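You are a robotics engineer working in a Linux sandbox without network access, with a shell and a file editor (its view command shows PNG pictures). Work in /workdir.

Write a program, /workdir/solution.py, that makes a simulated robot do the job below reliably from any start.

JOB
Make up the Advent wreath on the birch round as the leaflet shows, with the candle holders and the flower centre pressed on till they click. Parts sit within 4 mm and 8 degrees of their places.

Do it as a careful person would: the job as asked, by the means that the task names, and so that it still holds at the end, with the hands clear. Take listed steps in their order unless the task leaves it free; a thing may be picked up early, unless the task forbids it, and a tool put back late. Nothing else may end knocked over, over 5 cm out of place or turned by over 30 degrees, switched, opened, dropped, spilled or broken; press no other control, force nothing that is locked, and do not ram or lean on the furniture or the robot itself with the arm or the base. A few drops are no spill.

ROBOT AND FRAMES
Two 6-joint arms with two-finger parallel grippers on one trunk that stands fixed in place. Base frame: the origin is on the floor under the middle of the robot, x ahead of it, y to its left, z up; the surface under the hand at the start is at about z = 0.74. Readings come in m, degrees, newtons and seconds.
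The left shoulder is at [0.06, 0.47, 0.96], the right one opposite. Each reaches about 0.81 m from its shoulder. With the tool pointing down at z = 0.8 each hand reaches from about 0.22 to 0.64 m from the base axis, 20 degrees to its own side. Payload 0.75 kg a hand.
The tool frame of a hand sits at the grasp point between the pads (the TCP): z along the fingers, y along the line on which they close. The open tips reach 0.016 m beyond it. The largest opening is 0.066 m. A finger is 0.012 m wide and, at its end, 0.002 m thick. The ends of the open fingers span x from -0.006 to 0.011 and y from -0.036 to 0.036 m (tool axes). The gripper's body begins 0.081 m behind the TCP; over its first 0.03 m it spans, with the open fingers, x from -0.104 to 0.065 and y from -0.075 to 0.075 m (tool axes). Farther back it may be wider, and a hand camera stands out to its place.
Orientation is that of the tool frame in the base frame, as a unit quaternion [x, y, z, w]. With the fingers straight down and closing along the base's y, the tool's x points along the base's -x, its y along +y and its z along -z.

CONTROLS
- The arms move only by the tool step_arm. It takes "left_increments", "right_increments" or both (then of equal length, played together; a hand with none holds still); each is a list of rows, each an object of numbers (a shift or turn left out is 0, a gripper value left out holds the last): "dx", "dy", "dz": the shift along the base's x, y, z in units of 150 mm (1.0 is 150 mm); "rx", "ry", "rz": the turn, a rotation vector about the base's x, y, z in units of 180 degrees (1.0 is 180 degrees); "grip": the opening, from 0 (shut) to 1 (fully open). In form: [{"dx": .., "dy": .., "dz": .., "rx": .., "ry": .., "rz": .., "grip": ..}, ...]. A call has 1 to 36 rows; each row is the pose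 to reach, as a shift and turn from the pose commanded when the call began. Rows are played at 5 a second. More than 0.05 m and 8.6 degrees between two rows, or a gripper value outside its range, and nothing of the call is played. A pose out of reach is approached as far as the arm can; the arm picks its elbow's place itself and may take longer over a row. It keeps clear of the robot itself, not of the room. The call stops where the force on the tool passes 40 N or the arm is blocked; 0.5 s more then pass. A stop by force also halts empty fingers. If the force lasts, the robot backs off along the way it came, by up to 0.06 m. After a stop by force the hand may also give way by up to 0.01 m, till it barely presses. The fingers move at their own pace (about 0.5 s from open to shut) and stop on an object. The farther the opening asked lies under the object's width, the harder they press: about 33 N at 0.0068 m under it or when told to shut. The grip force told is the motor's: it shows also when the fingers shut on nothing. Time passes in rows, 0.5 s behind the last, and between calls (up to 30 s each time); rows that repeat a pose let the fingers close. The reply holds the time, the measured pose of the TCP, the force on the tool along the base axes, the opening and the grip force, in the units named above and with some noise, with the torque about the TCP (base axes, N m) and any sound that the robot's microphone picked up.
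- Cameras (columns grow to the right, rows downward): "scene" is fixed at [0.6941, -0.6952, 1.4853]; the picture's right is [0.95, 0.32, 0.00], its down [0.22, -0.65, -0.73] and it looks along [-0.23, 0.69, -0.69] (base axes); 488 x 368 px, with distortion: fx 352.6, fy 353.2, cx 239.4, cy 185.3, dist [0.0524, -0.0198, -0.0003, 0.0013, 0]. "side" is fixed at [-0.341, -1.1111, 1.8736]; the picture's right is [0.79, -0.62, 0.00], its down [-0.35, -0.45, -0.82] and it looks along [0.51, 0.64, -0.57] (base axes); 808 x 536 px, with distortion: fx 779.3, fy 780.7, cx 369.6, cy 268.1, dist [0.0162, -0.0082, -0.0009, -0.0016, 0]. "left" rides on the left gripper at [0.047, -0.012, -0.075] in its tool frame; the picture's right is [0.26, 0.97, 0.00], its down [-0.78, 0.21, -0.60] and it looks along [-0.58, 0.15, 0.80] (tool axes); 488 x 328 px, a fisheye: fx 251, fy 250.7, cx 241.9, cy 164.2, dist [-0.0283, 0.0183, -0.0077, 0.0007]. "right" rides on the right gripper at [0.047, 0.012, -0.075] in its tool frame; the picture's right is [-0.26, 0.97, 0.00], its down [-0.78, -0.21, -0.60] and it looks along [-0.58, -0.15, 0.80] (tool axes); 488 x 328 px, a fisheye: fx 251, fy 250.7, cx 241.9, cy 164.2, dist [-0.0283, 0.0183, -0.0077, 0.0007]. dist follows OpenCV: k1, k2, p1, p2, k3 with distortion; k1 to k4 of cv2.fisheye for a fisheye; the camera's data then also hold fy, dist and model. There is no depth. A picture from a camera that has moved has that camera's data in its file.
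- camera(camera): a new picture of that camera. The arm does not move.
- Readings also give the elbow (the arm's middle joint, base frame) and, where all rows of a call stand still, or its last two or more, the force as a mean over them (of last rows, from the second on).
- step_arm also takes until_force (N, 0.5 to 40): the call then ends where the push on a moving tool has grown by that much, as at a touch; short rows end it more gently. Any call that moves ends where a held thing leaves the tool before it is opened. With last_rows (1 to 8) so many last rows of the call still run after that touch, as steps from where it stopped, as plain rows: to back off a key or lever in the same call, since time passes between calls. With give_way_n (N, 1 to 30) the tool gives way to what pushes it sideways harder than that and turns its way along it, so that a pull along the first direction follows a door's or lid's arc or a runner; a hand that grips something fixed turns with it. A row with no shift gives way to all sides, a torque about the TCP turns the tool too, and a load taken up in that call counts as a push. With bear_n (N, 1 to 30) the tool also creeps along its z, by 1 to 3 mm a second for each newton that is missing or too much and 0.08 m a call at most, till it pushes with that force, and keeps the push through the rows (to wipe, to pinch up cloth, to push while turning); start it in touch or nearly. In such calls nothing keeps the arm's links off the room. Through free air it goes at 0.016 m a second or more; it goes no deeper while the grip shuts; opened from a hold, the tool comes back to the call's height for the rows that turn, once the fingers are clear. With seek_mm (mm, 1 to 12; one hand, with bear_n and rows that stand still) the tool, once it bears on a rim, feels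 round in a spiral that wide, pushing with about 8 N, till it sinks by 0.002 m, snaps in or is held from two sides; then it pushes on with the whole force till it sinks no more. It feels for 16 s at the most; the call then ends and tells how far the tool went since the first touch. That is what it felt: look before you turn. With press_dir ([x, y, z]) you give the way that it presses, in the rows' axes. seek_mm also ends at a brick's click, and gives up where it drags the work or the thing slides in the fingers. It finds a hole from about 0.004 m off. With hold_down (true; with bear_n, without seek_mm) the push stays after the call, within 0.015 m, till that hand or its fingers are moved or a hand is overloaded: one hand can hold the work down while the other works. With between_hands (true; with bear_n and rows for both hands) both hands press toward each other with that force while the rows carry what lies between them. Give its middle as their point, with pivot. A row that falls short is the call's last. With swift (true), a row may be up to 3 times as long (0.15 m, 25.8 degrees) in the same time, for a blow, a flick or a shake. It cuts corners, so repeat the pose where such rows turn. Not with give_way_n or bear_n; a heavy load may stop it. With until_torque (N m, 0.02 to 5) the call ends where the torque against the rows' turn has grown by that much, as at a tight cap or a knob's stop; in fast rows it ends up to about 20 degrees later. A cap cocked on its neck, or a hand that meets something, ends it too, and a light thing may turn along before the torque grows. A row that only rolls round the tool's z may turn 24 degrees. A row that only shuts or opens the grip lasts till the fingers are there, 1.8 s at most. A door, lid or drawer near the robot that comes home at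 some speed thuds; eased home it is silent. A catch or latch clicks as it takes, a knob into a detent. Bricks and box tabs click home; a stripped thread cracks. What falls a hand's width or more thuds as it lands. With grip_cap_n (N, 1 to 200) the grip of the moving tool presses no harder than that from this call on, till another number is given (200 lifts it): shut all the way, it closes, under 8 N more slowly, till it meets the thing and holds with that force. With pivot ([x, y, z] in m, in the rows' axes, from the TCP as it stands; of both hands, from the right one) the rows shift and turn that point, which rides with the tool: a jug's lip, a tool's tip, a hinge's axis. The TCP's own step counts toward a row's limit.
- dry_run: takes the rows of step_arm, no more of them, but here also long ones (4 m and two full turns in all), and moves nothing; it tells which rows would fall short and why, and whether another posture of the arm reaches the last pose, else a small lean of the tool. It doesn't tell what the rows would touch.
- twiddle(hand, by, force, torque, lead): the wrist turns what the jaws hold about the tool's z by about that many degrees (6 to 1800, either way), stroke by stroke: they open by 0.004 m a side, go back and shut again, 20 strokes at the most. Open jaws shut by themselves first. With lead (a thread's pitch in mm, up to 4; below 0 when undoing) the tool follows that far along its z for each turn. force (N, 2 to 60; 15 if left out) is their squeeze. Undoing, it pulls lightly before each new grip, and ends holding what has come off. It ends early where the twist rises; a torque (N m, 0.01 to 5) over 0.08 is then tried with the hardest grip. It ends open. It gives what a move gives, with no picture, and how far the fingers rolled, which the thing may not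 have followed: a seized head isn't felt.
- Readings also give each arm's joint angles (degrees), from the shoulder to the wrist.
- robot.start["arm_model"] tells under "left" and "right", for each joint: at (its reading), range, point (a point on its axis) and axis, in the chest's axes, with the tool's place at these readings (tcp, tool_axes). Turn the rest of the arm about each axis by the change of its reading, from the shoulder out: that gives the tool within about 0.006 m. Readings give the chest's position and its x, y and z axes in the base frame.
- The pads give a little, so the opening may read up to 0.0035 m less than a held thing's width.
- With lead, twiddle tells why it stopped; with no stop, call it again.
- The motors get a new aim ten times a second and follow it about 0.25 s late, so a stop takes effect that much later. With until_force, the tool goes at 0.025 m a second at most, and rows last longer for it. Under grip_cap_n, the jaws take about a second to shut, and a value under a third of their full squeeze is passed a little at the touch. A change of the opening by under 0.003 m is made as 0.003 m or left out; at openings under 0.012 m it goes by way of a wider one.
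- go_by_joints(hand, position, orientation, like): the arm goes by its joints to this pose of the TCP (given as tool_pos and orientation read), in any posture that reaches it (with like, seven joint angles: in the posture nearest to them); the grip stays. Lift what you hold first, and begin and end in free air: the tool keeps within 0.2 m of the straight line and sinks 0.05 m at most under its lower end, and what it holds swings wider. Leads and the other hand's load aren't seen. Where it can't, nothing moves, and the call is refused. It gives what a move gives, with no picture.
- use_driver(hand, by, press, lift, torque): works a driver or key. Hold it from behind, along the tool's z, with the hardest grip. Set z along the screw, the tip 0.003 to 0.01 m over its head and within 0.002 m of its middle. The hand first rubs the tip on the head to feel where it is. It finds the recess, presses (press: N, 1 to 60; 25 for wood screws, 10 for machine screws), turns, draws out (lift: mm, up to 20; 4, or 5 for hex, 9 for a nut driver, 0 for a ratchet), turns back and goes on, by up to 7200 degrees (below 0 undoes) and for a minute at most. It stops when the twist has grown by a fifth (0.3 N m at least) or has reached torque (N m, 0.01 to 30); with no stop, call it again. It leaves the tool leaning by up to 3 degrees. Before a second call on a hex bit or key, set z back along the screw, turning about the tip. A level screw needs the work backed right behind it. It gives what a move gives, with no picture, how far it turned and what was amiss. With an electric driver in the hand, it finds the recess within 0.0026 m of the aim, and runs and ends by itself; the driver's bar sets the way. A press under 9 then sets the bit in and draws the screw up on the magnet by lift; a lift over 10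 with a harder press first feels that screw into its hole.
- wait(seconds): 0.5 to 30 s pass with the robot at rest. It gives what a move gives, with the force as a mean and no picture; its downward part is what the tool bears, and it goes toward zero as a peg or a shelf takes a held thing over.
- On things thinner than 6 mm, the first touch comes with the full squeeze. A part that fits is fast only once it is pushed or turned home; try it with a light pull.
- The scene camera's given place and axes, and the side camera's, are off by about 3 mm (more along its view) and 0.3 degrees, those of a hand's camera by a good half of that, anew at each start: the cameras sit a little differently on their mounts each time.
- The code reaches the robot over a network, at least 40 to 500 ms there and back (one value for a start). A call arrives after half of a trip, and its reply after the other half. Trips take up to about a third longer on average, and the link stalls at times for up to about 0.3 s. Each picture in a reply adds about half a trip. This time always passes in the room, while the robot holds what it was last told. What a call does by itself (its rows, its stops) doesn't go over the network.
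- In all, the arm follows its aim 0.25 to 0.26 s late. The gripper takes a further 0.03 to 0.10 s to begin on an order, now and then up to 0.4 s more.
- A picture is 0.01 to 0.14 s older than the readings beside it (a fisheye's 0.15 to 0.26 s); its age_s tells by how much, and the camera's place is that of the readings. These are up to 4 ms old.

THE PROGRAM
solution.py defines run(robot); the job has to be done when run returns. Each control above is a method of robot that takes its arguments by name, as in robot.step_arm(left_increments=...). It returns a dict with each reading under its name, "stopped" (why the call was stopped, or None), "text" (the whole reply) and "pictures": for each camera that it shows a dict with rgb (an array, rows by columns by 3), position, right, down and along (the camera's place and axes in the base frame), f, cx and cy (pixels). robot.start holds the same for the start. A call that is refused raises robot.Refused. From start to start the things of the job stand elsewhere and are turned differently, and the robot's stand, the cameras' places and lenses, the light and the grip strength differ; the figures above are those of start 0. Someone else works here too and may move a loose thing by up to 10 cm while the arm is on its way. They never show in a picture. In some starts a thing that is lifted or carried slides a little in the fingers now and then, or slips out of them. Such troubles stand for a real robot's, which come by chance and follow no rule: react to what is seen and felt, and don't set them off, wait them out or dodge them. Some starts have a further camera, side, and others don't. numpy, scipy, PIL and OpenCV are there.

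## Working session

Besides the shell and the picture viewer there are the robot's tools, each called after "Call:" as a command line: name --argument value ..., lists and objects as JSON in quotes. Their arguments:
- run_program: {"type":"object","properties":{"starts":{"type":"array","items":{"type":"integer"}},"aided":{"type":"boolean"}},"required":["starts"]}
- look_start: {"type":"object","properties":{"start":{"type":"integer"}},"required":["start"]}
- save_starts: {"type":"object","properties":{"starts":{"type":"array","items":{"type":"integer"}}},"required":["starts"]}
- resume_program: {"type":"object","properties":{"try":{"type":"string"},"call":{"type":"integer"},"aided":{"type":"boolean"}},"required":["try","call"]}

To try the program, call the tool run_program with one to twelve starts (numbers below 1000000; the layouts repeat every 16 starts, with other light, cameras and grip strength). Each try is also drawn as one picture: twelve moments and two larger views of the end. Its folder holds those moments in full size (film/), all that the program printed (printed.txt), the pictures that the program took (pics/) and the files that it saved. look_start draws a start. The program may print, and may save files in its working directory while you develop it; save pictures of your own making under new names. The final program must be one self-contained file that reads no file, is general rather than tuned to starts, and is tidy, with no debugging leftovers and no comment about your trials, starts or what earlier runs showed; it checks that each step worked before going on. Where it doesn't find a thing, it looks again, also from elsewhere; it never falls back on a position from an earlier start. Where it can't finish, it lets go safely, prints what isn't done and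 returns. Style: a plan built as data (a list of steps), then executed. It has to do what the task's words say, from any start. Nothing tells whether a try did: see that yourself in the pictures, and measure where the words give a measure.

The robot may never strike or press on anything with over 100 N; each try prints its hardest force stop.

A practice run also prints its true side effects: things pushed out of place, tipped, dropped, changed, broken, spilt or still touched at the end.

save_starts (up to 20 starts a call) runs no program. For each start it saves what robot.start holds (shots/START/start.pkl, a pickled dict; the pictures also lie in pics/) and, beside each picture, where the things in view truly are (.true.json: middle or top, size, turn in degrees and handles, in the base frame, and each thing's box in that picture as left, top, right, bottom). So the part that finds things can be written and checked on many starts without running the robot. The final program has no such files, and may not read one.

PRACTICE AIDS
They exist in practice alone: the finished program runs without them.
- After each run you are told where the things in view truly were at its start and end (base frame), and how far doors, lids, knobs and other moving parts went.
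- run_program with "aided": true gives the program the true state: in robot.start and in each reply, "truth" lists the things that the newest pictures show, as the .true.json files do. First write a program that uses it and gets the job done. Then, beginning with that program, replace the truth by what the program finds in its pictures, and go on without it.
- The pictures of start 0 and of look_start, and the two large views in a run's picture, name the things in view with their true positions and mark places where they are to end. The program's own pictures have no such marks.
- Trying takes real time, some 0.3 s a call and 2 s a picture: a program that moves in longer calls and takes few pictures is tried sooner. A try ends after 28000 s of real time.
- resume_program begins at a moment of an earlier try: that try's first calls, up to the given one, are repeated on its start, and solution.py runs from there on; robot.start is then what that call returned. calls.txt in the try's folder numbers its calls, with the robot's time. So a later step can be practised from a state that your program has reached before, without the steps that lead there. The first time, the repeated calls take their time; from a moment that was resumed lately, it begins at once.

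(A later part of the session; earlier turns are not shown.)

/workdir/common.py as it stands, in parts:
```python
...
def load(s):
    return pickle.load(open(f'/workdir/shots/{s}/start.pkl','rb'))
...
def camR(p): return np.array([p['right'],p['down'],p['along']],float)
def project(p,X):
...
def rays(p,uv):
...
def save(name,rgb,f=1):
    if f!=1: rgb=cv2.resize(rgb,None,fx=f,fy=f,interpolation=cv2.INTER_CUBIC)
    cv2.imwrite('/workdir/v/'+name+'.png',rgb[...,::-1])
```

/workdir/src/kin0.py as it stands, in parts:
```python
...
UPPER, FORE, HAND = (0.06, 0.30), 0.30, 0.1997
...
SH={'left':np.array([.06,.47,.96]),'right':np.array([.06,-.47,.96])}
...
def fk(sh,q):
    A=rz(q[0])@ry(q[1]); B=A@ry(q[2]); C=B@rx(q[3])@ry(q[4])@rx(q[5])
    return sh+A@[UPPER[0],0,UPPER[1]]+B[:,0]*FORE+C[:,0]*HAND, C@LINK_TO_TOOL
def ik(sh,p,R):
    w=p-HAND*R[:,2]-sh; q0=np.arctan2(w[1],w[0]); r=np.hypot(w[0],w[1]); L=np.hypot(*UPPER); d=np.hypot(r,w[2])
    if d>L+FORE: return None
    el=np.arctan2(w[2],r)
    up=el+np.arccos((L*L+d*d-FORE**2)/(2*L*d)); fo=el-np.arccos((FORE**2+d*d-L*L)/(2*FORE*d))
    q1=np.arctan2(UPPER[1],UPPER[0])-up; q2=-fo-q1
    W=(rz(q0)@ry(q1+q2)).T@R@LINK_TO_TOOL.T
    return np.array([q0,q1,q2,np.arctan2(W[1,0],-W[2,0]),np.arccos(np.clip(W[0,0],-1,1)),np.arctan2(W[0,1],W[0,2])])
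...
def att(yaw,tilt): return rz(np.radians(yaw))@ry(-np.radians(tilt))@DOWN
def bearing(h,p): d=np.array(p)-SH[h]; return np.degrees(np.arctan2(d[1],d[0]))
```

```bash
cd /workdir; head -48 runs/003_start0/printed.txt | cut -c1-230
```

```text
go right [ 0.3  -0.4   0.98] err [0.2 1.6 4.5] dq [-0.37  0.39 -1.28  0.99  1.63 -1.2 ] None 2.9 [3.8, 2.1, 1.9] 0.0661 0.0 []
go left [0.45 0.35 1.  ] err [-4.4  3.2  0.3] dq [-0.01 -0.59  0.62  0.55  0.57 -0.05] None 6.8 [-6.3, 0.8, -1.8] 0.0661 0.2 []
go left [0.7  0.25 0.95] err [-4.1  3.  -6.6] dq [-0.2  -0.2   1.03  1.92  0.52 -1.84] None 9.7 [-10.0, 3.5, 0.6] 0.0661 0.1 []
go left [0.73 0.2  0.97] err [-1.9  2.9 -8.3] dq [-0.19  0.15  0.51  3.81  0.82 -3.48] None 11.5 [-8.3, 4.2, 0.4] 0.0661 0.1 []
go left [0.71 0.08 0.97] err [-0.7  2.6 -7.8] dq [-0.16 -0.07  1.2   3.61 -0.38 -3.29] None 13.7 [-12.2, 7.5, -0.8] 0.0661 0.0 []
go left [0.69 0.05 0.9 ] err [-1.4  3.8 -7.3] dq [-0.05 -0.26  1.41  2.76 -0.24 -2.45] None 15.5 [-11.6, 9.0, 0.9] 0.0661 0.0 []
go left [0.69 0.07 0.85] err [-1.7 -1.8 -0.3] dq [-0.47 -0.15  0.42  3.27 -0.32 -3.08] None 17.2 [1.0, -0.3, 1.9] 0.0661 0.0 []
go left [0.7  0.2  0.87] err [ -5.2   1.4 -31.2] dq [-0.28  2.37  0.51  1.74 -0.48 -1.64] None 19.4 [11.2, -5.0, -2.5] 0.0661 0.1 []
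go left [0.6  0.1  0.87] err [ -2.2   4.  -26.8] dq [-0.17  2.29  0.26  2.5  -0.47 -2.35] None 21.6 [8.4, -5.0, -2.8] 0.0661 0.0 []
go left [0.5  0.12 0.87] err [ -1.1   3.4 -18.6] dq [-0.08  1.93 -0.02  1.58 -0.08 -1.34] None 23.6 [6.2, -4.3, -3.0] 0.0661 0.1 []
go left [0.5  0.12 0.93] err [-2.   3.6 -2.2] dq [-0.09 -0.54  1.34  0.74 -0.4  -0.43] None 25.4 [-8.9, 6.4, -2.5] 0.0661 0.1 []
go left [0.45 0.15 0.9 ] err [ -0.2   2.2 -17.2] dq [-0.15  1.98 -0.04  0.86 -0.18 -0.49] None 27.2 [8.4, -5.5, -0.9] 0.0661 0.0 []
go left [0.45 0.1  0.85] err [ 0.6  4.2 -4.1] dq [ 1.1000e-01  2.4000e-01 -5.3000e-01  1.9966e+02  1.9400e+00 -1.9972e+02] None 30.0 [2.5, -2.2, -0.4] 0.0661 0.0 []
go left [0.5  0.2  0.87] err [-6.9  2.6 -3.2] dq [-0.35 -0.32  0.91  0.75  0.74 -0.97] None 32.5 [-6.3, 3.4, -1.2] 0.0661 0.1 []
go left [0.5 0.3 0.9] err [-4.4  1.3  0.7] dq [-0.28 -0.37  0.49  0.58  0.69 -0.39] None 34.5 [-7.4, 2.6, -0.5] 0.0661 0.0 []
go left [0.55 0.35 0.87] err [-4.7  0.3  0.8] dq [-0.33 -0.36  0.49  0.62  0.75 -0.27] None 36.3 [-10.0, 1.9, 0.3] 0.0661 0.0 []
go left [0.55 0.42 0.86] err [ -4.3   0.5 -13.3] dq [-0.33  1.77 -0.64  1.33  1.53 -1.04] None 38.3 [7.4, -0.4, -1.6] 0.0661 0.0 []
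go left [0.45 0.4  0.86] err [-1.   3.9 -6.3] dq [ 0.14  1.27 -0.56  0.94  0.86 -0.58] None 40.4 [6.8, -1.1, -2.3] 0.0661 0.1 []
go left [0.369 0.227 0.83 ] err [-3.5  5.   2.7] dq [-0.09 -0.56  0.29  0.85  1.48 -0.73] None 43.0 [-4.1, 3.9, 0.2] 0.0661 0.1 []
go left [0.369 0.227 0.79 ] err [-1.   2.4 -0.1] dq [ 0.0000e+00 -2.2000e-01 -7.4000e-01 -1.6462e+02 -1.3000e-01  1.6493e+02] None 45.2 [2.7, -3.9, -1.1] 0.0661 0.1 []
go left [0.369 0.227 0.765] err [-1.3  2.6 24.8] dq [  -0.     -9.26   -8.25  196.17  -31.79 -195.86] None 46.4 [2.7, -2.4, -0.6] 0.0661 0.1 ["left hand out of reach, approached as far as the arm can: row 1 (row 1: the arm can't t
go left [0.369 0.227 0.85 ] err [-4.4  5.6 15.7] dq [   1.61   -3.32  -11.23 -127.54    3.64  128.96] None 48.0 [0.5, 1.3, -3.4] 0.0661 0.1 []
go left [0.406 0.462 0.85 ] err [-3.3 -0.6 24.2] dq [  -0.45   -5.71  -12.04 -178.02   -0.78  178.01] None 50.6 [0.3, 0.3, -0.8] 0.0661 0.0 []
go left [0.386 0.462 0.8  ] err [ 1.8  0.8 34. ] dq [  -0.23  -13.06   -9.86 -170.65  -30.84  170.38] None 52.3 [1.3, 0.0, 2.9] 0.0661 0.1 []
go left [0.386 0.462 0.88 ] err [-5.6  0.8 19.4] dq [  -0.21   -2.88  -12.6  -178.67   13.87  178.71] None 54.1 [0.5, -1.0, -5.0] 0.0661 0.0 []
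go left [0.557 0.494 0.88 ] err [-4.5 -0.1 24.5] dq [ -0.12  -0.66 -12.99   0.63  29.8   -0.3 ] None 56.5 [-7.2, -0.8, -0.2] 0.0661 0.0 []
go left [0.55  0.494 0.83 ] err [-4.3  0.2 26.1] dq [ -0.2    0.28 -13.46   1.01  29.4   -0.77] None 58.1 [-6.4, -0.6, 0.9] 0.0661 0.0 []
go left [0.5  0.45 0.95] err [-1.2  3.7 10.8] dq [  0.61   9.6  -18.15  -0.63  26.83   1.18] None 60.1 [-0.6, -0.1, -4.1] 0.0661 0.3 []
go right [ 0.475 -0.303  0.87 ] err [-3.4 -2.7  5.6] dq [-0.63 -1.23  0.85  1.16  0.31 -0.79] None 62.6 [-5.9, -2.0, -0.9] 0.0661 0.0 []
go right [ 0.475 -0.303  0.79 ] err [-0.4 -1.7  9.2] dq [-0.58 -1.37  0.36  1.12  0.73 -1.14] None 64.5 [1.4, 0.6, 2.0] 0.0661 0.0 []
go right [ 0.475 -0.303  0.78 ] err [-5.7 -3.1 -4.5] dq [  -0.59   -0.58   -5.09 -154.45  -11.32  153.91] None 66.7 [4.5, 1.5, -3.9] 0.0661 0.0 ["right hand out of reach, approached as far as the arm can: row 6 (row 6: the arm can
go right [ 0.59 -0.24  0.8 ] err [-3.4 -2.4  6.5] dq [-0.39  3.34 -9.62  1.07 14.88 -1.  ] None 69.3 [-7.3, -4.3, 0.8] 0.0661 0.1 []
go right [ 0.59  -0.24   0.775] err [-6.1 -3.6 -8.8] dq [-0.49  1.49 -6.26  3.59 15.03 -3.65] None 71.0 [5.4, 1.3, -0.1] 0.0659 0.0 []
go right [ 0.7  -0.27  0.79] err [-5.4  0.6  3.5] dq [-0.16  2.16 -8.84  1.92 15.33 -1.94] None 73.1 [-10.3, -2.6, 1.3] 0.0661 0.0 []
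go right [ 0.5 -0.2  0.9] err [ -1.1  -3.3 -10.3] dq [-0.76  4.44 -8.21  1.9  13.87 -1.94] None 75.9 [6.0, 2.6, -2.1] 0.0661 0.1 []
go right [ 0.44  -0.125  0.87 ] err [-2.  -3.8 -7. ] dq [-0.54  2.13 -6.92  2.39 15.1  -2.59] None 77.9 [5.1, 3.6, -0.8] 0.0661 0.0 []
go right [0.5  0.   0.92] err [-1.6 -3.8  3.5] dq [-0.42  2.49 -9.2   1.49 15.61 -1.36] None 80.1 [-6.8, -6.9, -0.4] 0.0661 0.1 []
go right [0.53 0.05 0.9 ] err [-1.5 -5.2  1.1] dq [-0.58  1.77 -8.67  2.69 16.34 -2.75] None 82.0 [-5.7, -7.1, 0.5] 0.0661 0.0 []
go right [ 0.4  -0.2   0.95] err [ 0.   2.8 -3.7] dq [-0.47  4.56 -8.07  3.27 12.83 -3.19] None 84.9 [4.6, 3.6, -2.1] 0.0661 0.1 []
go left [0.58 0.1  0.88] err [-2.4  4.1 21.9] dq [ 3.000e-02  6.960e+00 -2.337e+01  5.600e-01  3.316e+01 -6.500e-01] None 88.2 [-9.6, 6.0, -1.8] 0.0661 0.0 []
go left [0.582 0.1   0.88 ] err [-2.2  2.1 22.3] dq [ -0.18   7.44 -24.32   0.91  33.57  -0.93] None 89.1 [-9.9, 7.2, -1.3] 0.0661 0.1 []
go left [0.584 0.1   0.88 ] err [-2.9  1.4 22.2] dq [ -0.29   7.57 -24.56   1.06  33.68  -1.04] None 90.1 [-10.7, 8.1, -2.1] 0.0661 0.0 []
go left [0.586 0.1   0.88 ] err [-3.1  1.9 21.8] dq [ -0.27   7.63 -24.59   1.17  33.65  -1.12] None 91.0 [-10.8, 6.7, -1.5] 0.0661 0.1 []
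go left [0.588 0.1   0.88 ] err [-3.2  1.5 22. ] dq [ -0.3    7.96 -25.29   1.26  34.12  -1.25] None 91.9 [-10.8, 7.9, -1.0] 0.0661 0.1 []
go left [0.59 0.1  0.88] err [-3.1  1.  22.4] dq [ -0.36   8.16 -25.72   1.43  34.24  -1.43] None 92.8 [-10.6, 7.1, -1.0] 0.0661 0.1 []
go left [0.594 0.1   0.88 ] err [-3.   1.2 21.7] dq [ -0.33   8.7  -26.66   1.56  34.72  -1.42] None 93.8 [-11.7, 7.7, -1.8] 0.0661 0.0 []
go left [0.598 0.1   0.88 ] err [-2.9  1.3 22.1] dq [ -0.35   9.08 -27.44   1.8   35.01  -1.62] None 94.7 [-11.7, 7.6, -2.0] 0.0661 0.1 []
go left [0.594 0.1   0.88 ] err [-0.8  2.4 13.5] dq [ -0.13   9.99 -27.7    1.53  35.09  -1.24] None 95.5 [6.4, -4.7, 1.4] 0.0661 0.0 []
```

```bash
cd /workdir; python3 -c "
from common import *
L=pickle.load(open('runs/003_start0/log.pkl','rb'))
P=[l[2] for l in L if l[0]=='pic']
print(len(P))
# rectify leaflet
def rect(p,res=0.0004):
    TL=np.array([0.8985,0.295,1.003]);TR=np.array([0.8985,-0.125,1.003]);BL=np.array([0.745,0.295,0.748])
    a=np.arange(0,1,res/0.42);b=np.arange(0,1,res/0.297)
    A,B=np.meshgrid(a,b);X=TL+A.reshape(-1,1)*(TR-TL)+B.reshape(-1,1)*(BL-TL)
    uv=project(p,X).astype(np.float32)
    return cv2.remap(p['rgb'],uv[:,0].reshape(A.shape),uv[:,1].reshape(A.shape),cv2.INTER_CUBIC)
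ims=[p['rgb'][::-1,::-1] for p in P[:6]]
save('a',np.vstack([np.hstack(ims[:2]),np.hstack(ims[2:4]),np.hstack(ims[4:6])]),1.6)"
```

```text
34
```

View /workdir/v/a.png

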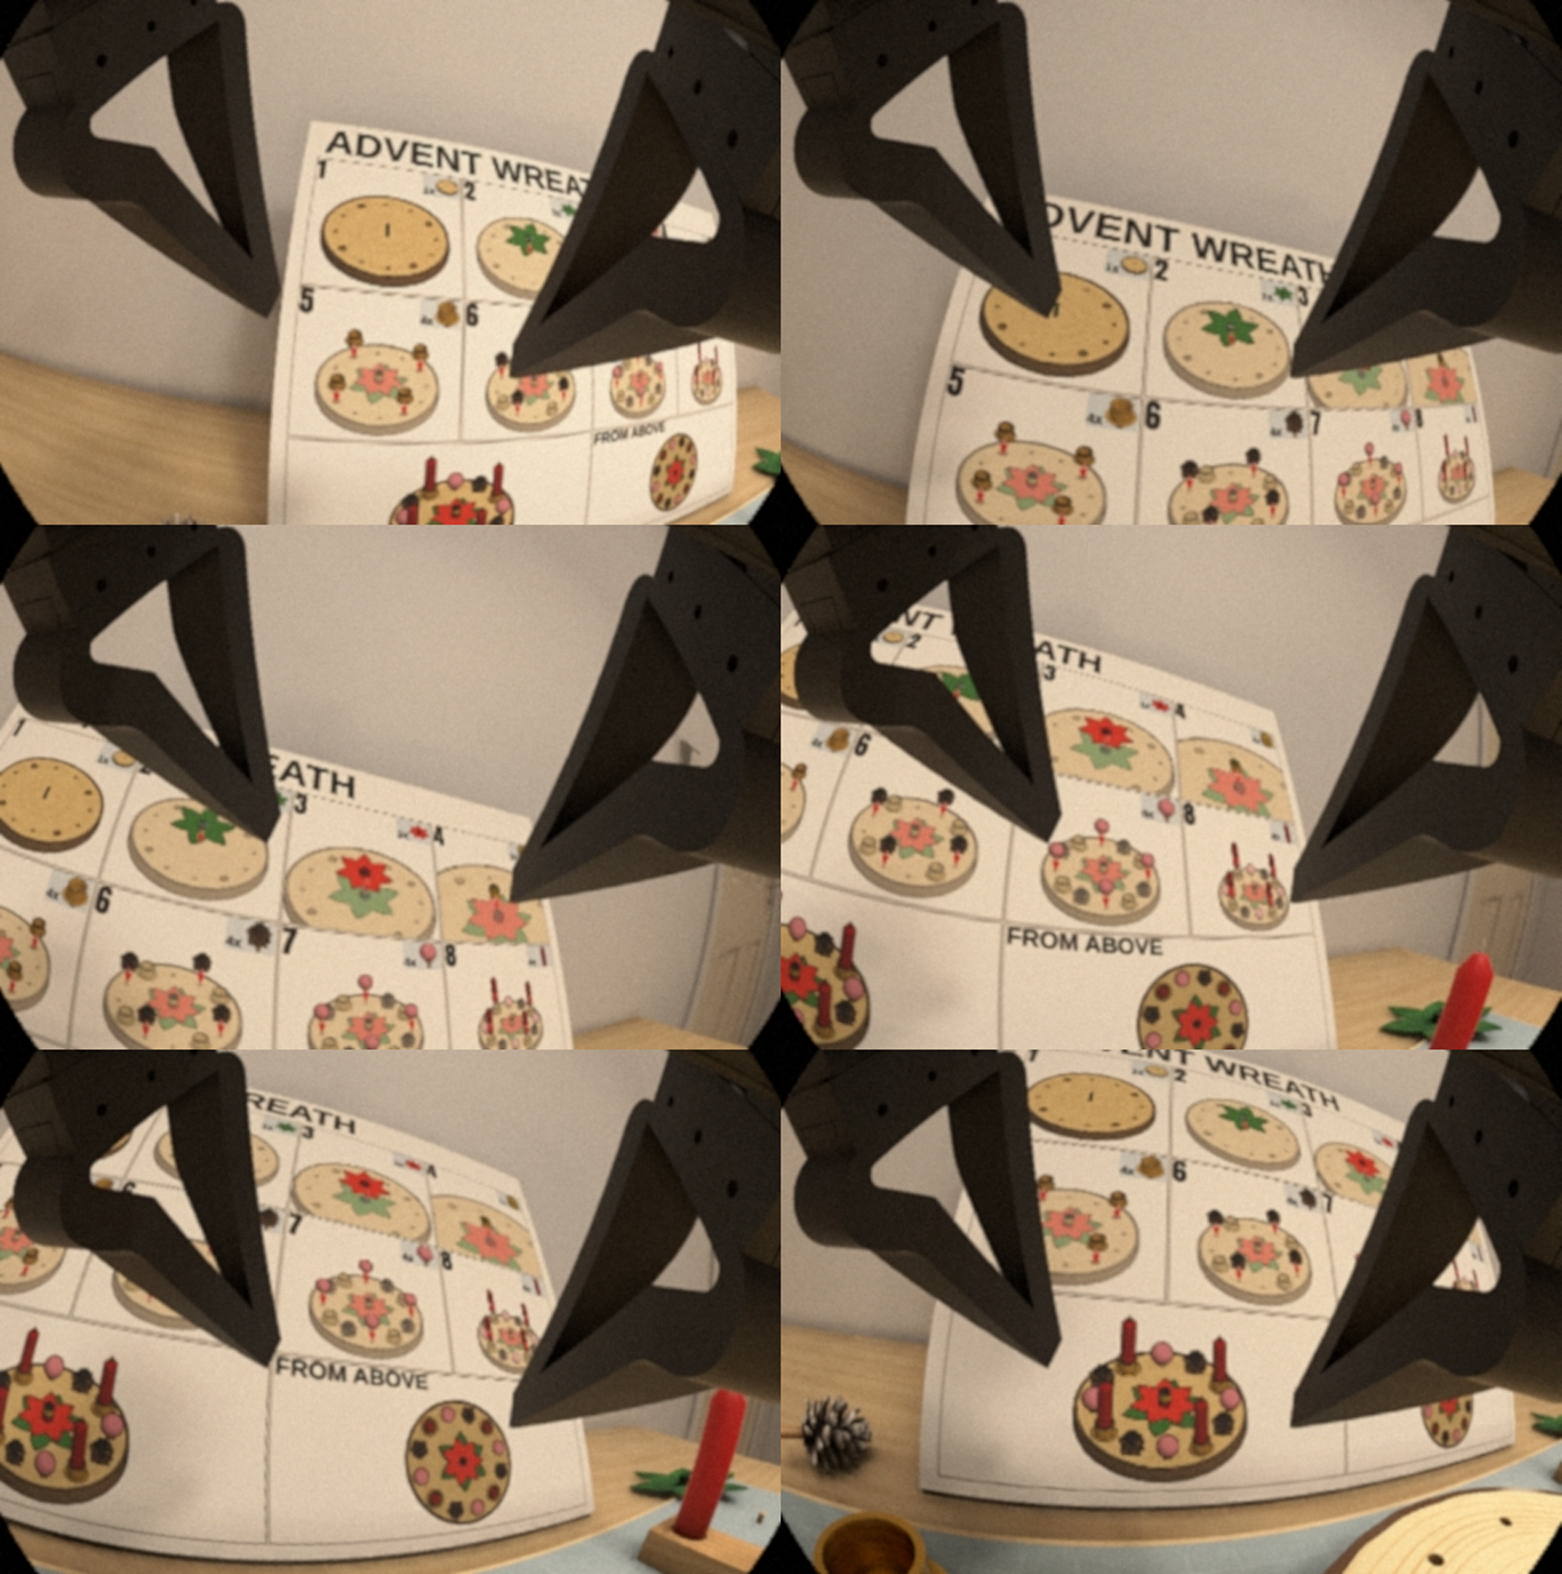

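```bash
cd /workdir
python3 -c "
from common import *
L=pickle.load(open('runs/003_start0/log.pkl','rb'))
P=[l[2] for l in L if l[0]=='pic']
ims=[P[i]['rgb'][::-1,::-1] for i in [6,7,10,13,14,17,18,20,22]]
save('a',np.vstack([np.hstack(ims[:3]),np.hstack(ims[3:6]),np.hstack(ims[6:9])]),1.25)
ims=[P[i]['rgb'][::-1,::-1] for i in [25,26,27,28,29,31]]
save('b',np.vstack([np.hstack(ims[:3]),np.hstack(ims[3:6])]),1.25)"
```

```text
(no output)
```

View /workdir/v/a.png

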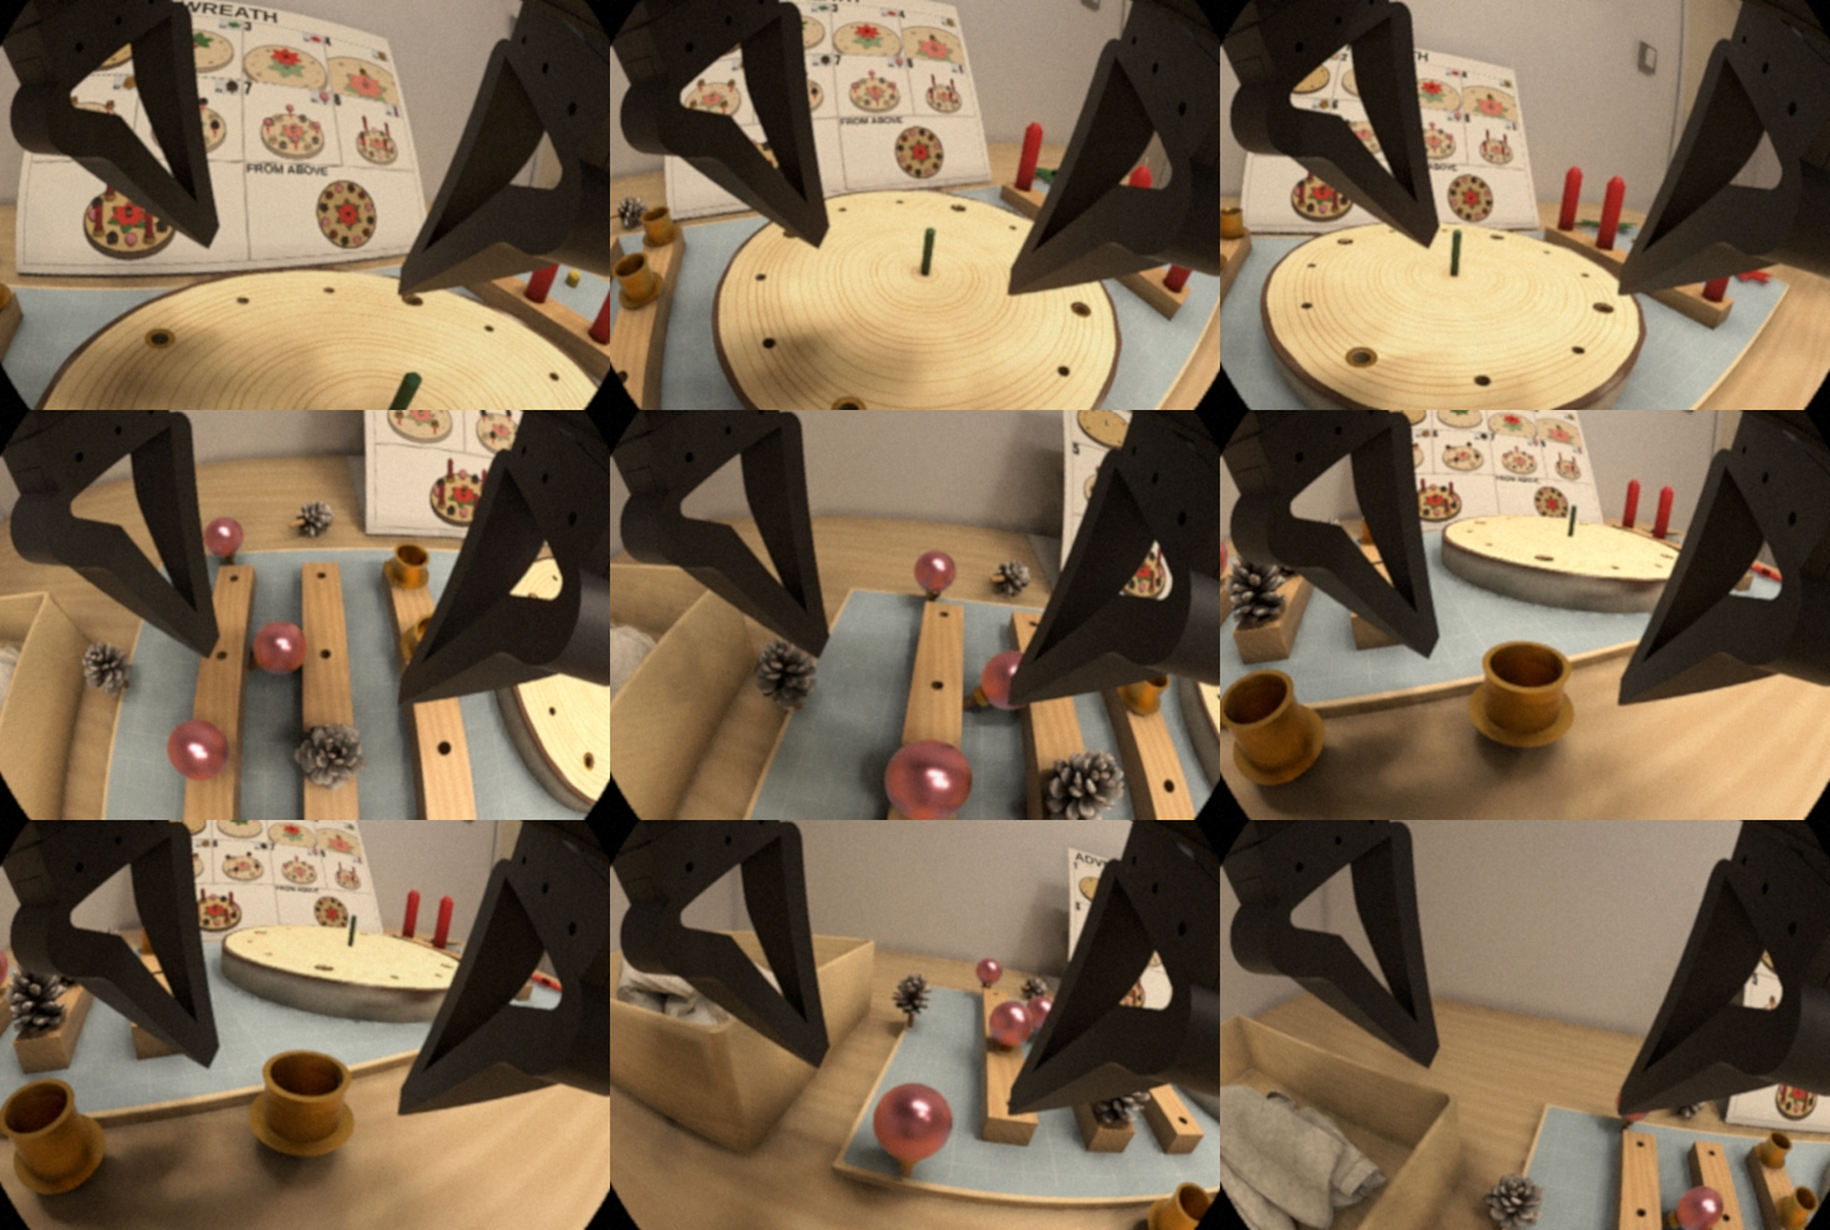

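View /workdir/v/b.png

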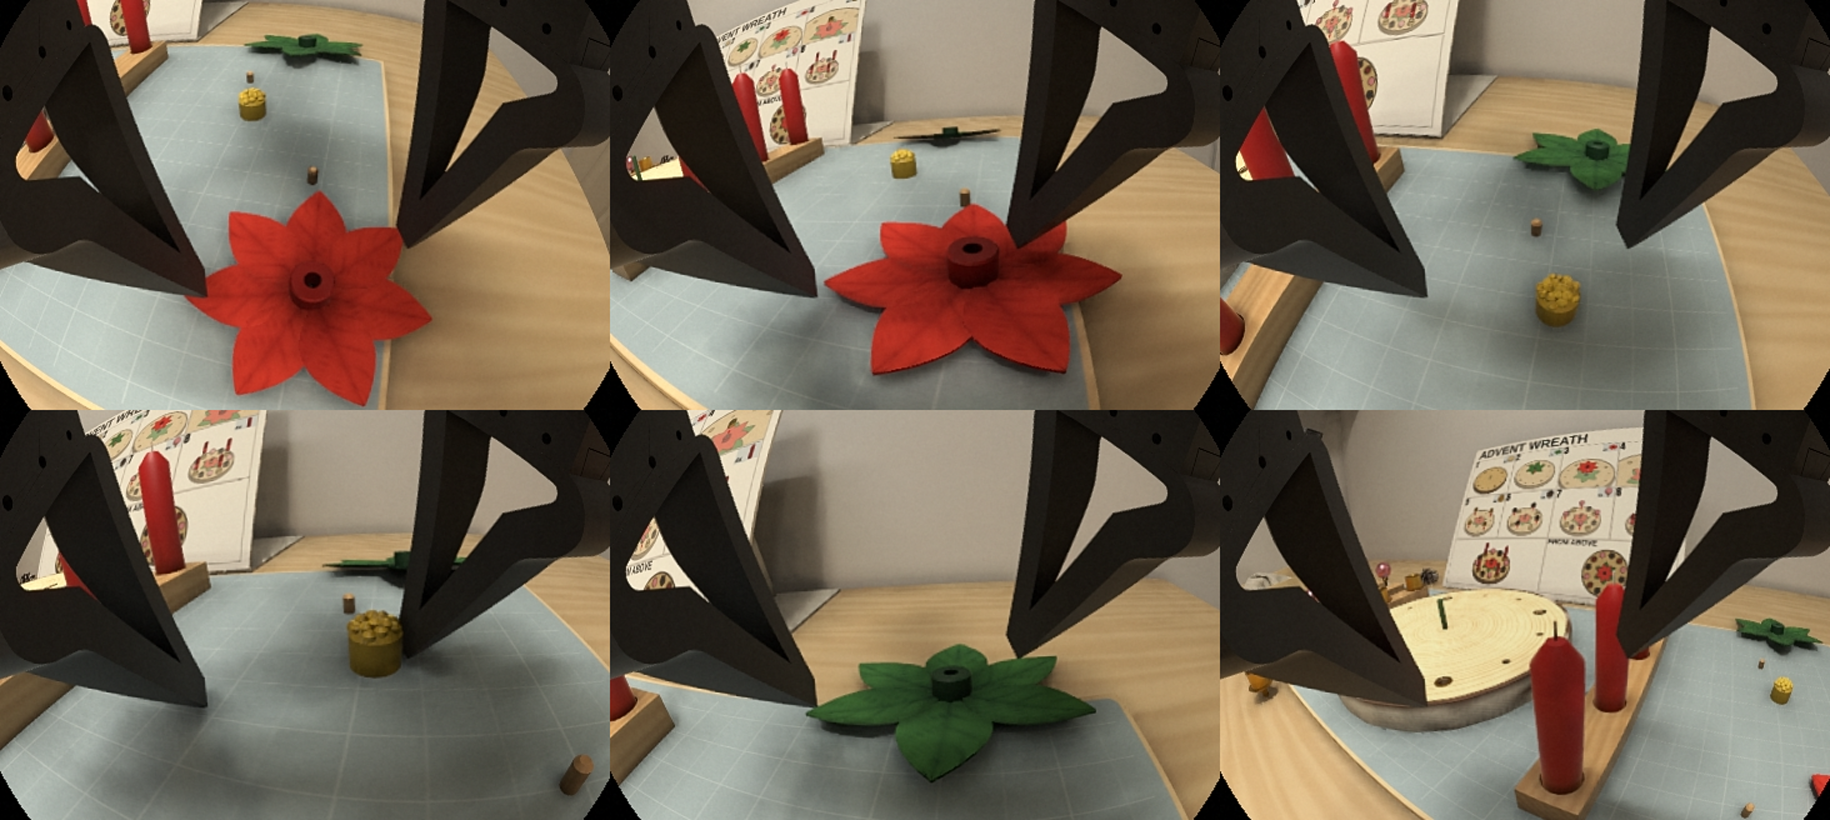

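```bash
cd /workdir; cat > dots.py <<'E'
from common import *
from scipy.spatial.transform import Rotation as Rot
from scipy.optimize import least_squares
def find_dots(rgb,k=25):
    g=cv2.GaussianBlur(rgb.astype(np.float32)@np.float32([.45,.45,.1]),(0,0),0.7)
    bg=cv2.morphologyEx(g,cv2.MORPH_CLOSE,cv2.getStructuringElement(cv2.MORPH_ELLIPSE,(k,k)))
    rat=g/np.maximum(bg,1)
    n,lab,st,cen=cv2.connectedComponentsWithStats(((rat<0.68)&(bg>70)).astype(np.uint8))
    out=[]
    for i in range(1,n):
        x,y,w,h,a=st[i]
        if a<3 or a>700 or x<4 or y<4 or x+w>g.shape[1]-4 or y+h>g.shape[0]-4 or a<0.5*w*h: continue
        sl=np.s_[y-4:y+h+4,x-4:x+w+4]; m=(lab[sl]==i).astype(np.uint8)
        m1=cv2.dilate(m,np.ones((3,3),np.uint8)); m2=cv2.dilate(m,cv2.getStructuringElement(cv2.MORPH_ELLIPSE,(7,7)))
        ring=(m2>0)&(m1==0); gv=g[sl][ring]; col=np.median(rgb[sl][ring],0).astype(float)
        if gv.min()<0.62*np.median(gv) or col[0]<1.15*col[2] or col[1]<0.6*col[0]: continue
        wt=np.clip(0.9-g[sl]/np.median(gv),0,0.45)*m1
        if g[sl].min()>0.58*np.median(gv): continue
        yy,xx=np.mgrid[sl]
        out.append(((wt*xx).sum()/wt.sum(),(wt*yy).sum()/wt.sum(),wt.sum()/0.45))
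    return np.array(out).reshape(-1,3)
def moved(p,x):
    q=dict(p);R=camR(p)@Rot.from_rotvec(x[3:]).as_matrix().T
    q['right'],q['down'],q['along']=R;q['position']=np.asarray(p['position'])+x[:3];return q
def marks(yc=0.085,r=0.103,zr=0.772,zk=0.766):
    a=np.radians(15+30*np.arange(12))
    M=[[0.56+r*np.cos(t),yc+r*np.sin(t),zr] for t in a]
    M+=[[x,yc+dy,zk] for dy in (.185,.255,.325) for x in (.455,.525,.595,.665)]
    return np.array(M)
def match(p,D,M,maxrot=9):
    if len(D)<3: return None
    rd=rays(p,D[:,:2]); v=M-np.asarray(p['position']); v/=np.linalg.norm(v,axis=1)[:,None]
    I,J=np.nonzero(rd@v.T>np.cos(np.radians(maxrot))); best=(0,None)
    for a in range(len(I)):
        for b in range(a):
            if I[a]==I[b] or J[a]==J[b]: continue
            R,e=Rot.align_vectors(v[[J[a],J[b]]],rd[[I[a],I[b]]])
            if e>0.03 or R.magnitude()>np.radians(maxrot): continue
            ang=np.arccos(np.clip(R.apply(rd)@v.T,-1,1)).min(1); sc=np.clip(1-(ang/0.04)**2,0,1).sum()
            if sc>best[0]: best=(sc,R)
    if best[1] is None: return None
    x=np.r_[0,0,0,best[1].as_rotvec()]
    for thr in (10,5,2.5):
        uv=project(moved(p,x),M); d=np.linalg.norm(D[:,None,:2]-uv[None],axis=2); j=d.argmin(1); i=np.nonzero(d.min(1)<thr)[0]; j=j[i]
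        if len(i)<3: return None
        x=least_squares(lambda x:np.r_[(project(moved(p,x),M[j])-D[i,:2]).ravel()/.5,x[:3]/.02,x[3:]/.1],x,loss='soft_l1').x
    return x,i,j
E
cat > t1.py <<'E'
from dots import *
np.set_printoptions(precision=1,suppress=True,linewidth=200)
L=pickle.load(open('runs/003_start0/log.pkl','rb'))
P=[l for l in L if l[0]=='pic'];M=marks();obs=[]
for k,l in enumerate(P):
    p=l[2];D=find_dots(p['rgb']);m=match(p,D,M)
    if m is None or len(m[1])<5: print(k,len(D),None);continue
    x,i,j=m;obs.append((k,l,x,D[i],j))
def res(z):
    M=marks(r=z[0],zr=z[1],zk=.766,yc=0.085);M[:12,:2]+=z[2:4];M[[1,4,7,10],:2]+=z[4]*(M[[1,4,7,10],:2]-M[:12,:2].mean(0))
    return np.concatenate([(project(moved(o[1][2],z[5+6*n:11+6*n]),M[o[4]])-o[3][:,:2]).ravel() for n,o in enumerate(obs)])
r=least_squares(res,np.r_[.103,.772,0,0,0,np.concatenate([o[2] for o in obs])],loss='soft_l1',x_scale=.01)
print(r.x[:5]*1000,r.fun.std())
for n,o in enumerate(obs):
    x=r.x[5+6*n:11+6*n];h=o[1][1];rd=o[1][3];p=o[1][2]
    tcp=np.array(rd[h+'_tool_pos']);R=Rot.from_quat(rd[h+'_orientation']).as_matrix()
    dt=p['position']+x[:3]+Rot.from_rotvec(x[3:]).apply(tcp-p['position'])-tcp
    from math import radians
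    Z=Rot.from_euler('z',np.arctan2(tcp[1]-(.47 if h=='left' else -.47),tcp[0]-.06)).as_matrix()
    print(o[0],h,len(o[4]),np.array(rd[h+'_joint angles']),'dTCP(arm)',dt@Z*1000,'rot(arm)',np.degrees(x[3:]@Z),'rot(tool)',np.degrees(x[3:]@R))
E
python3 t1.py
```

```text
0 21 None
1 23 None
2 20 None
3 36 None
4 32 None
5 34 None
9 21 None
14 7 None
17 15 None
18 10 None
19 8 None
20 6 None
22 9 None
23 4 None
24 4 None
25 1 None
26 18 None
27 8 None
28 13 None
29 2 None
30 40 None
31 37 None
[102.6 771.6   0.3  -4.7  -1.1] 0.1867106342805551
6 left 5 [34.6 45.6  0.  69.3 -2.7 27.2  2.4] dTCP(arm) [-0.6  2.2 -3.7] rot(arm) [ 0.7  0.2 -2.1] rot(tool) [0.8 0.2 2.1]
7 left 5 [38.6 31.8  0.  89.6 -1.6 30.5  1.3] dTCP(arm) [-1.2  0.5 -2.1] rot(arm) [ 1.3  0.4 -1.5] rot(tool) [-0.4  0.4  1.9]
8 left 12 [38.6 36.9  0.  60.7 -0.7 72.9  0.3] dTCP(arm) [-1.2  0.7 -1.8] rot(arm) [ 1.   0.2 -1.5] rot(tool) [-0.8  0.2  1.7]
10 left 8 [ 43.4  26.1   0.  108.7 -17.9   2.1  17.9] dTCP(arm) [-1.6  0.2 -3.6] rot(arm) [ 1.3  0.4 -1.3] rot(tool) [-0.1  0.4  1.9]
11 left 10 [31.9 25.8  0.  93.8 -0.7 41.7  0.8] dTCP(arm) [-1.2  0.8 -1.3] rot(arm) [ 0.9  0.4 -1.7] rot(tool) [-0.3  0.4  1.9]
12 left 7 [21.4 26.6  0.  83.  -0.5 71.2  0.3] dTCP(arm) [-0.2  0.3  0.1] rot(arm) [ 0.5  0.5 -1.7] rot(tool) [-0.5  0.5  1.7]
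13 left 8 [14.1 34.9  0.  74.8 -0.7 71.2  0.3] dTCP(arm) [-0.4 -0.1 -0. ] rot(arm) [ 0.5  0.3 -1.7] rot(tool) [-0.6  0.3  1.7]
15 left 5 [ 10.1  18.9   0.  105.9  -1.   56.9   0.6] dTCP(arm) [-0.5 -0.2  0.6] rot(arm) [ 0.5  0.5 -1.8] rot(tool) [-0.5  0.4  1.8]
16 left 7 [ 38.3  20.    0.  109.   -0.9  52.2   0.8] dTCP(arm) [-0.1  1.5 -0. ] rot(arm) [ 0.3  0.6 -1.6] rot(tool) [-0.4  0.6  1.6]
21 left 5 [  1.6 -12.1   0.  141.1  -1.5  23.6   1.5] dTCP(arm) [-6.6 -2.6  1. ] rot(arm) [ 1.9 -0.4 -1.1] rot(tool) [-1.2 -0.4  1.8]
32 right 10 [46.5 38.   0.  66.4  1.4 39.5 -1.3] dTCP(arm) [ 5.8 12.9 -3.7] rot(arm) [-3.4 -1.9  1. ] rot(tool) [ 2.2 -1.8 -2.9]
33 right 8 [47.3 48.1  0.  56.5  2.5 29.8 -2.6] dTCP(arm) [ 4.7 18.1 -2.5] rot(arm) [-3.  -1.7  1.3] rot(tool) [ 1.2 -1.6 -3.1]/workdir/dots.py:20: RuntimeWarning: invalid value encountered in scalar divide
  out.append(((wt*xx).sum()/wt.sum(),(wt*yy).sum()/wt.sum(),wt.sum()/0.45))
```

```bash
cd /workdir
cat > src/exp0.py <<'E'
class X:
    def __init__(s,robot):
        s.r=robot; s.log=[]; st=robot.start; s.o=st
        s.cmd={h:s.meas(h) for h in SH}
    def meas(s,h): return np.array(s.o[h+'_tool_pos']), Rot.from_quat(s.o[h+'_orientation']).as_matrix()
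    def play(s,h,poses,grip=None,quiet=False,**kw):
        p0,R0=s.cmd[h]; rows=[]
        for p,R in poses:
            d=(p-p0)/.15; w=Rot.from_matrix(R@R0.T).as_rotvec()/np.pi
            r=dict(dx=d[0],dy=d[1],dz=d[2],rx=w[0],ry=w[1],rz=w[2])
            if grip is not None: r['grip']=grip
            rows.append(r)
        o=s.r.step_arm(**{h+'_increments':rows},**kw); s.cmd[h]=poses[-1]
        return s.note(h,o,quiet)
    def note(s,h,o,quiet=False):
        s.o=o; p,R=s.cmd[h]
        s.log.append(('go',h,p,R,{k:v for k,v in o.items() if k!='pictures'}))
        pm,Rm=s.meas(h)
        ex=[l for l in o['text'].split('\n') if not l.startswith(('left_','right_','chest','time')) and 'joints allow' not in l]
        if not quiet or ex: print('go',h,np.round(p,3),'err',np.round((pm-p)*1000,1),'dq',np.round(np.degrees(ik(SH[h],pm,Rm)-ik(SH[h],p,R)),2),o['stopped'],o['time'],o[h+'_contact_force'],o[h+'_width'],o[h+'_grasp_force'],ex)
        return o
    def go(s,h,p,R,step=0.03,hold=0,**kw):
        p=np.array(p,float)
        p0,R0=s.cmd[h]; d=p-p0; w=Rot.from_matrix(R@R0.T).as_rotvec()
        n=int(max(1,np.ceil(np.linalg.norm(d)/step),np.ceil(np.degrees(np.linalg.norm(w))/7)))
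        return s.play(h,[(p0+d*min(1,i/n),Rot.from_rotvec(w*min(1,i/n)).as_matrix()@R0) for i in range(1,n+1+hold)],**kw)
    def goq(s,h,q,hold=0,**kw):
        q0=ik(SH[h],*s.cmd[h]); n=1
        while True:
            P=[fk(SH[h],q0+(q-q0)*i/n) for i in range(n+1)]
            if all(np.linalg.norm(a[0]-b[0])<.04 and Rot.from_matrix(a[1]@b[1].T).magnitude()<np.radians(8) for a,b in zip(P,P[1:])): break
            n+=1
        return s.play(h,P[1:]+[P[-1]]*hold,**kw)
    def jump(s,h,p,R,**kw):
        o=s.r.go_by_joints(hand=h,position=[float(v) for v in p],orientation=[float(v) for v in Rot.from_matrix(R).as_quat()],like=s.o[h+'_joint angles']); s.cmd[h]=(np.array(p,float),R)
        return s.note(h,o,**kw)
    def pic(s,c):
        o=s.r.camera(camera=c); p=o['pictures'][c]
        s.log.append(('pic',c,p,{k:v for k,v in s.o.items() if k!='pictures'},o.get('truth')))
        return p
    def done(s): pickle.dump(s.log,open('log.pkl','wb'))
np.set_printoptions(suppress=True,linewidth=200)
E
cat > src/e3.py <<'E'
def run(robot):
    x=X(robot); rng=np.random.default_rng(1); T=time.time()
    x.jump('right',[0.3,-0.5,0.98],att(0,10))
    for h in ('left','right'):
        n=0
        while n<22:
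            p=rng.uniform([.25,-.15,.9],[.62,.4,.98]); b=bearing(h,p); R=att(b+rng.uniform(-60,60),rng.uniform(-10,55))
            q=ik(SH[h],p,R)
            if q is None or q[4]<np.radians(22) or q[4]>np.radians(110) or np.linalg.norm(p-HAND*R[:,2]-SH[h])>0.598 or abs(q[3])>1.4: continue
            cam=p+R@[.047,0,-.075]; d=R@[-.45,0,.89]; t=cam+d*(0.772-cam[2])/d[2]
            if d[2]>0 or np.linalg.norm(t[:2]-[.56,.11])>0.09: continue
            n+=1
            x.goq(h,q,hold=2,quiet=True); x.pic(h)
        if h=='left':
            print('time',time.time()-T)
            P=np.array([0.62,0.08,0.87]); R=att(bearing(h,P),42)
            x.jump(h,P,R)
            q=ik(SH[h],P,R)
            for j in range(5):
                for d in [.2,.4,.6,.8,1.0,1.4,1.8,2.4,3,2.4,1.8,1.2,.6,0,-.6,0]:
                    qq=q.copy();qq[j]+=np.radians(d)*(.5 if j==0 else 1)
                    x.goq(h,qq,quiet=True)
            x.jump(h,[0.39,0.08,0.87],att(-45,0))
            x.go(h,[0.39,0.08,0.775],att(-45,0),grip=0,step=.01)
            x.pic(h)
            x.go(h,[0.46,0.08,0.775],att(-45,0),step=.003,until_force=18)
            x.pic(h)
            x.cmd[h]=x.meas(h)
            x.go(h,x.cmd[h][0]+[-.03,0,0],x.cmd[h][1])
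            x.go(h,x.cmd[h][0]+[0,0,.1],x.cmd[h][1],grip=1)
            x.jump(h,[0.39,0.08,0.9],att(-30,10)); x.pic(h)
            x.jump(h,[0.3,0.5,0.98],att(0,10))
    print('time',time.time()-T)
    x.done()
E
cat src/kin0.py src/exp0.py src/e3.py > solution.py
```

```text
(no output)
```

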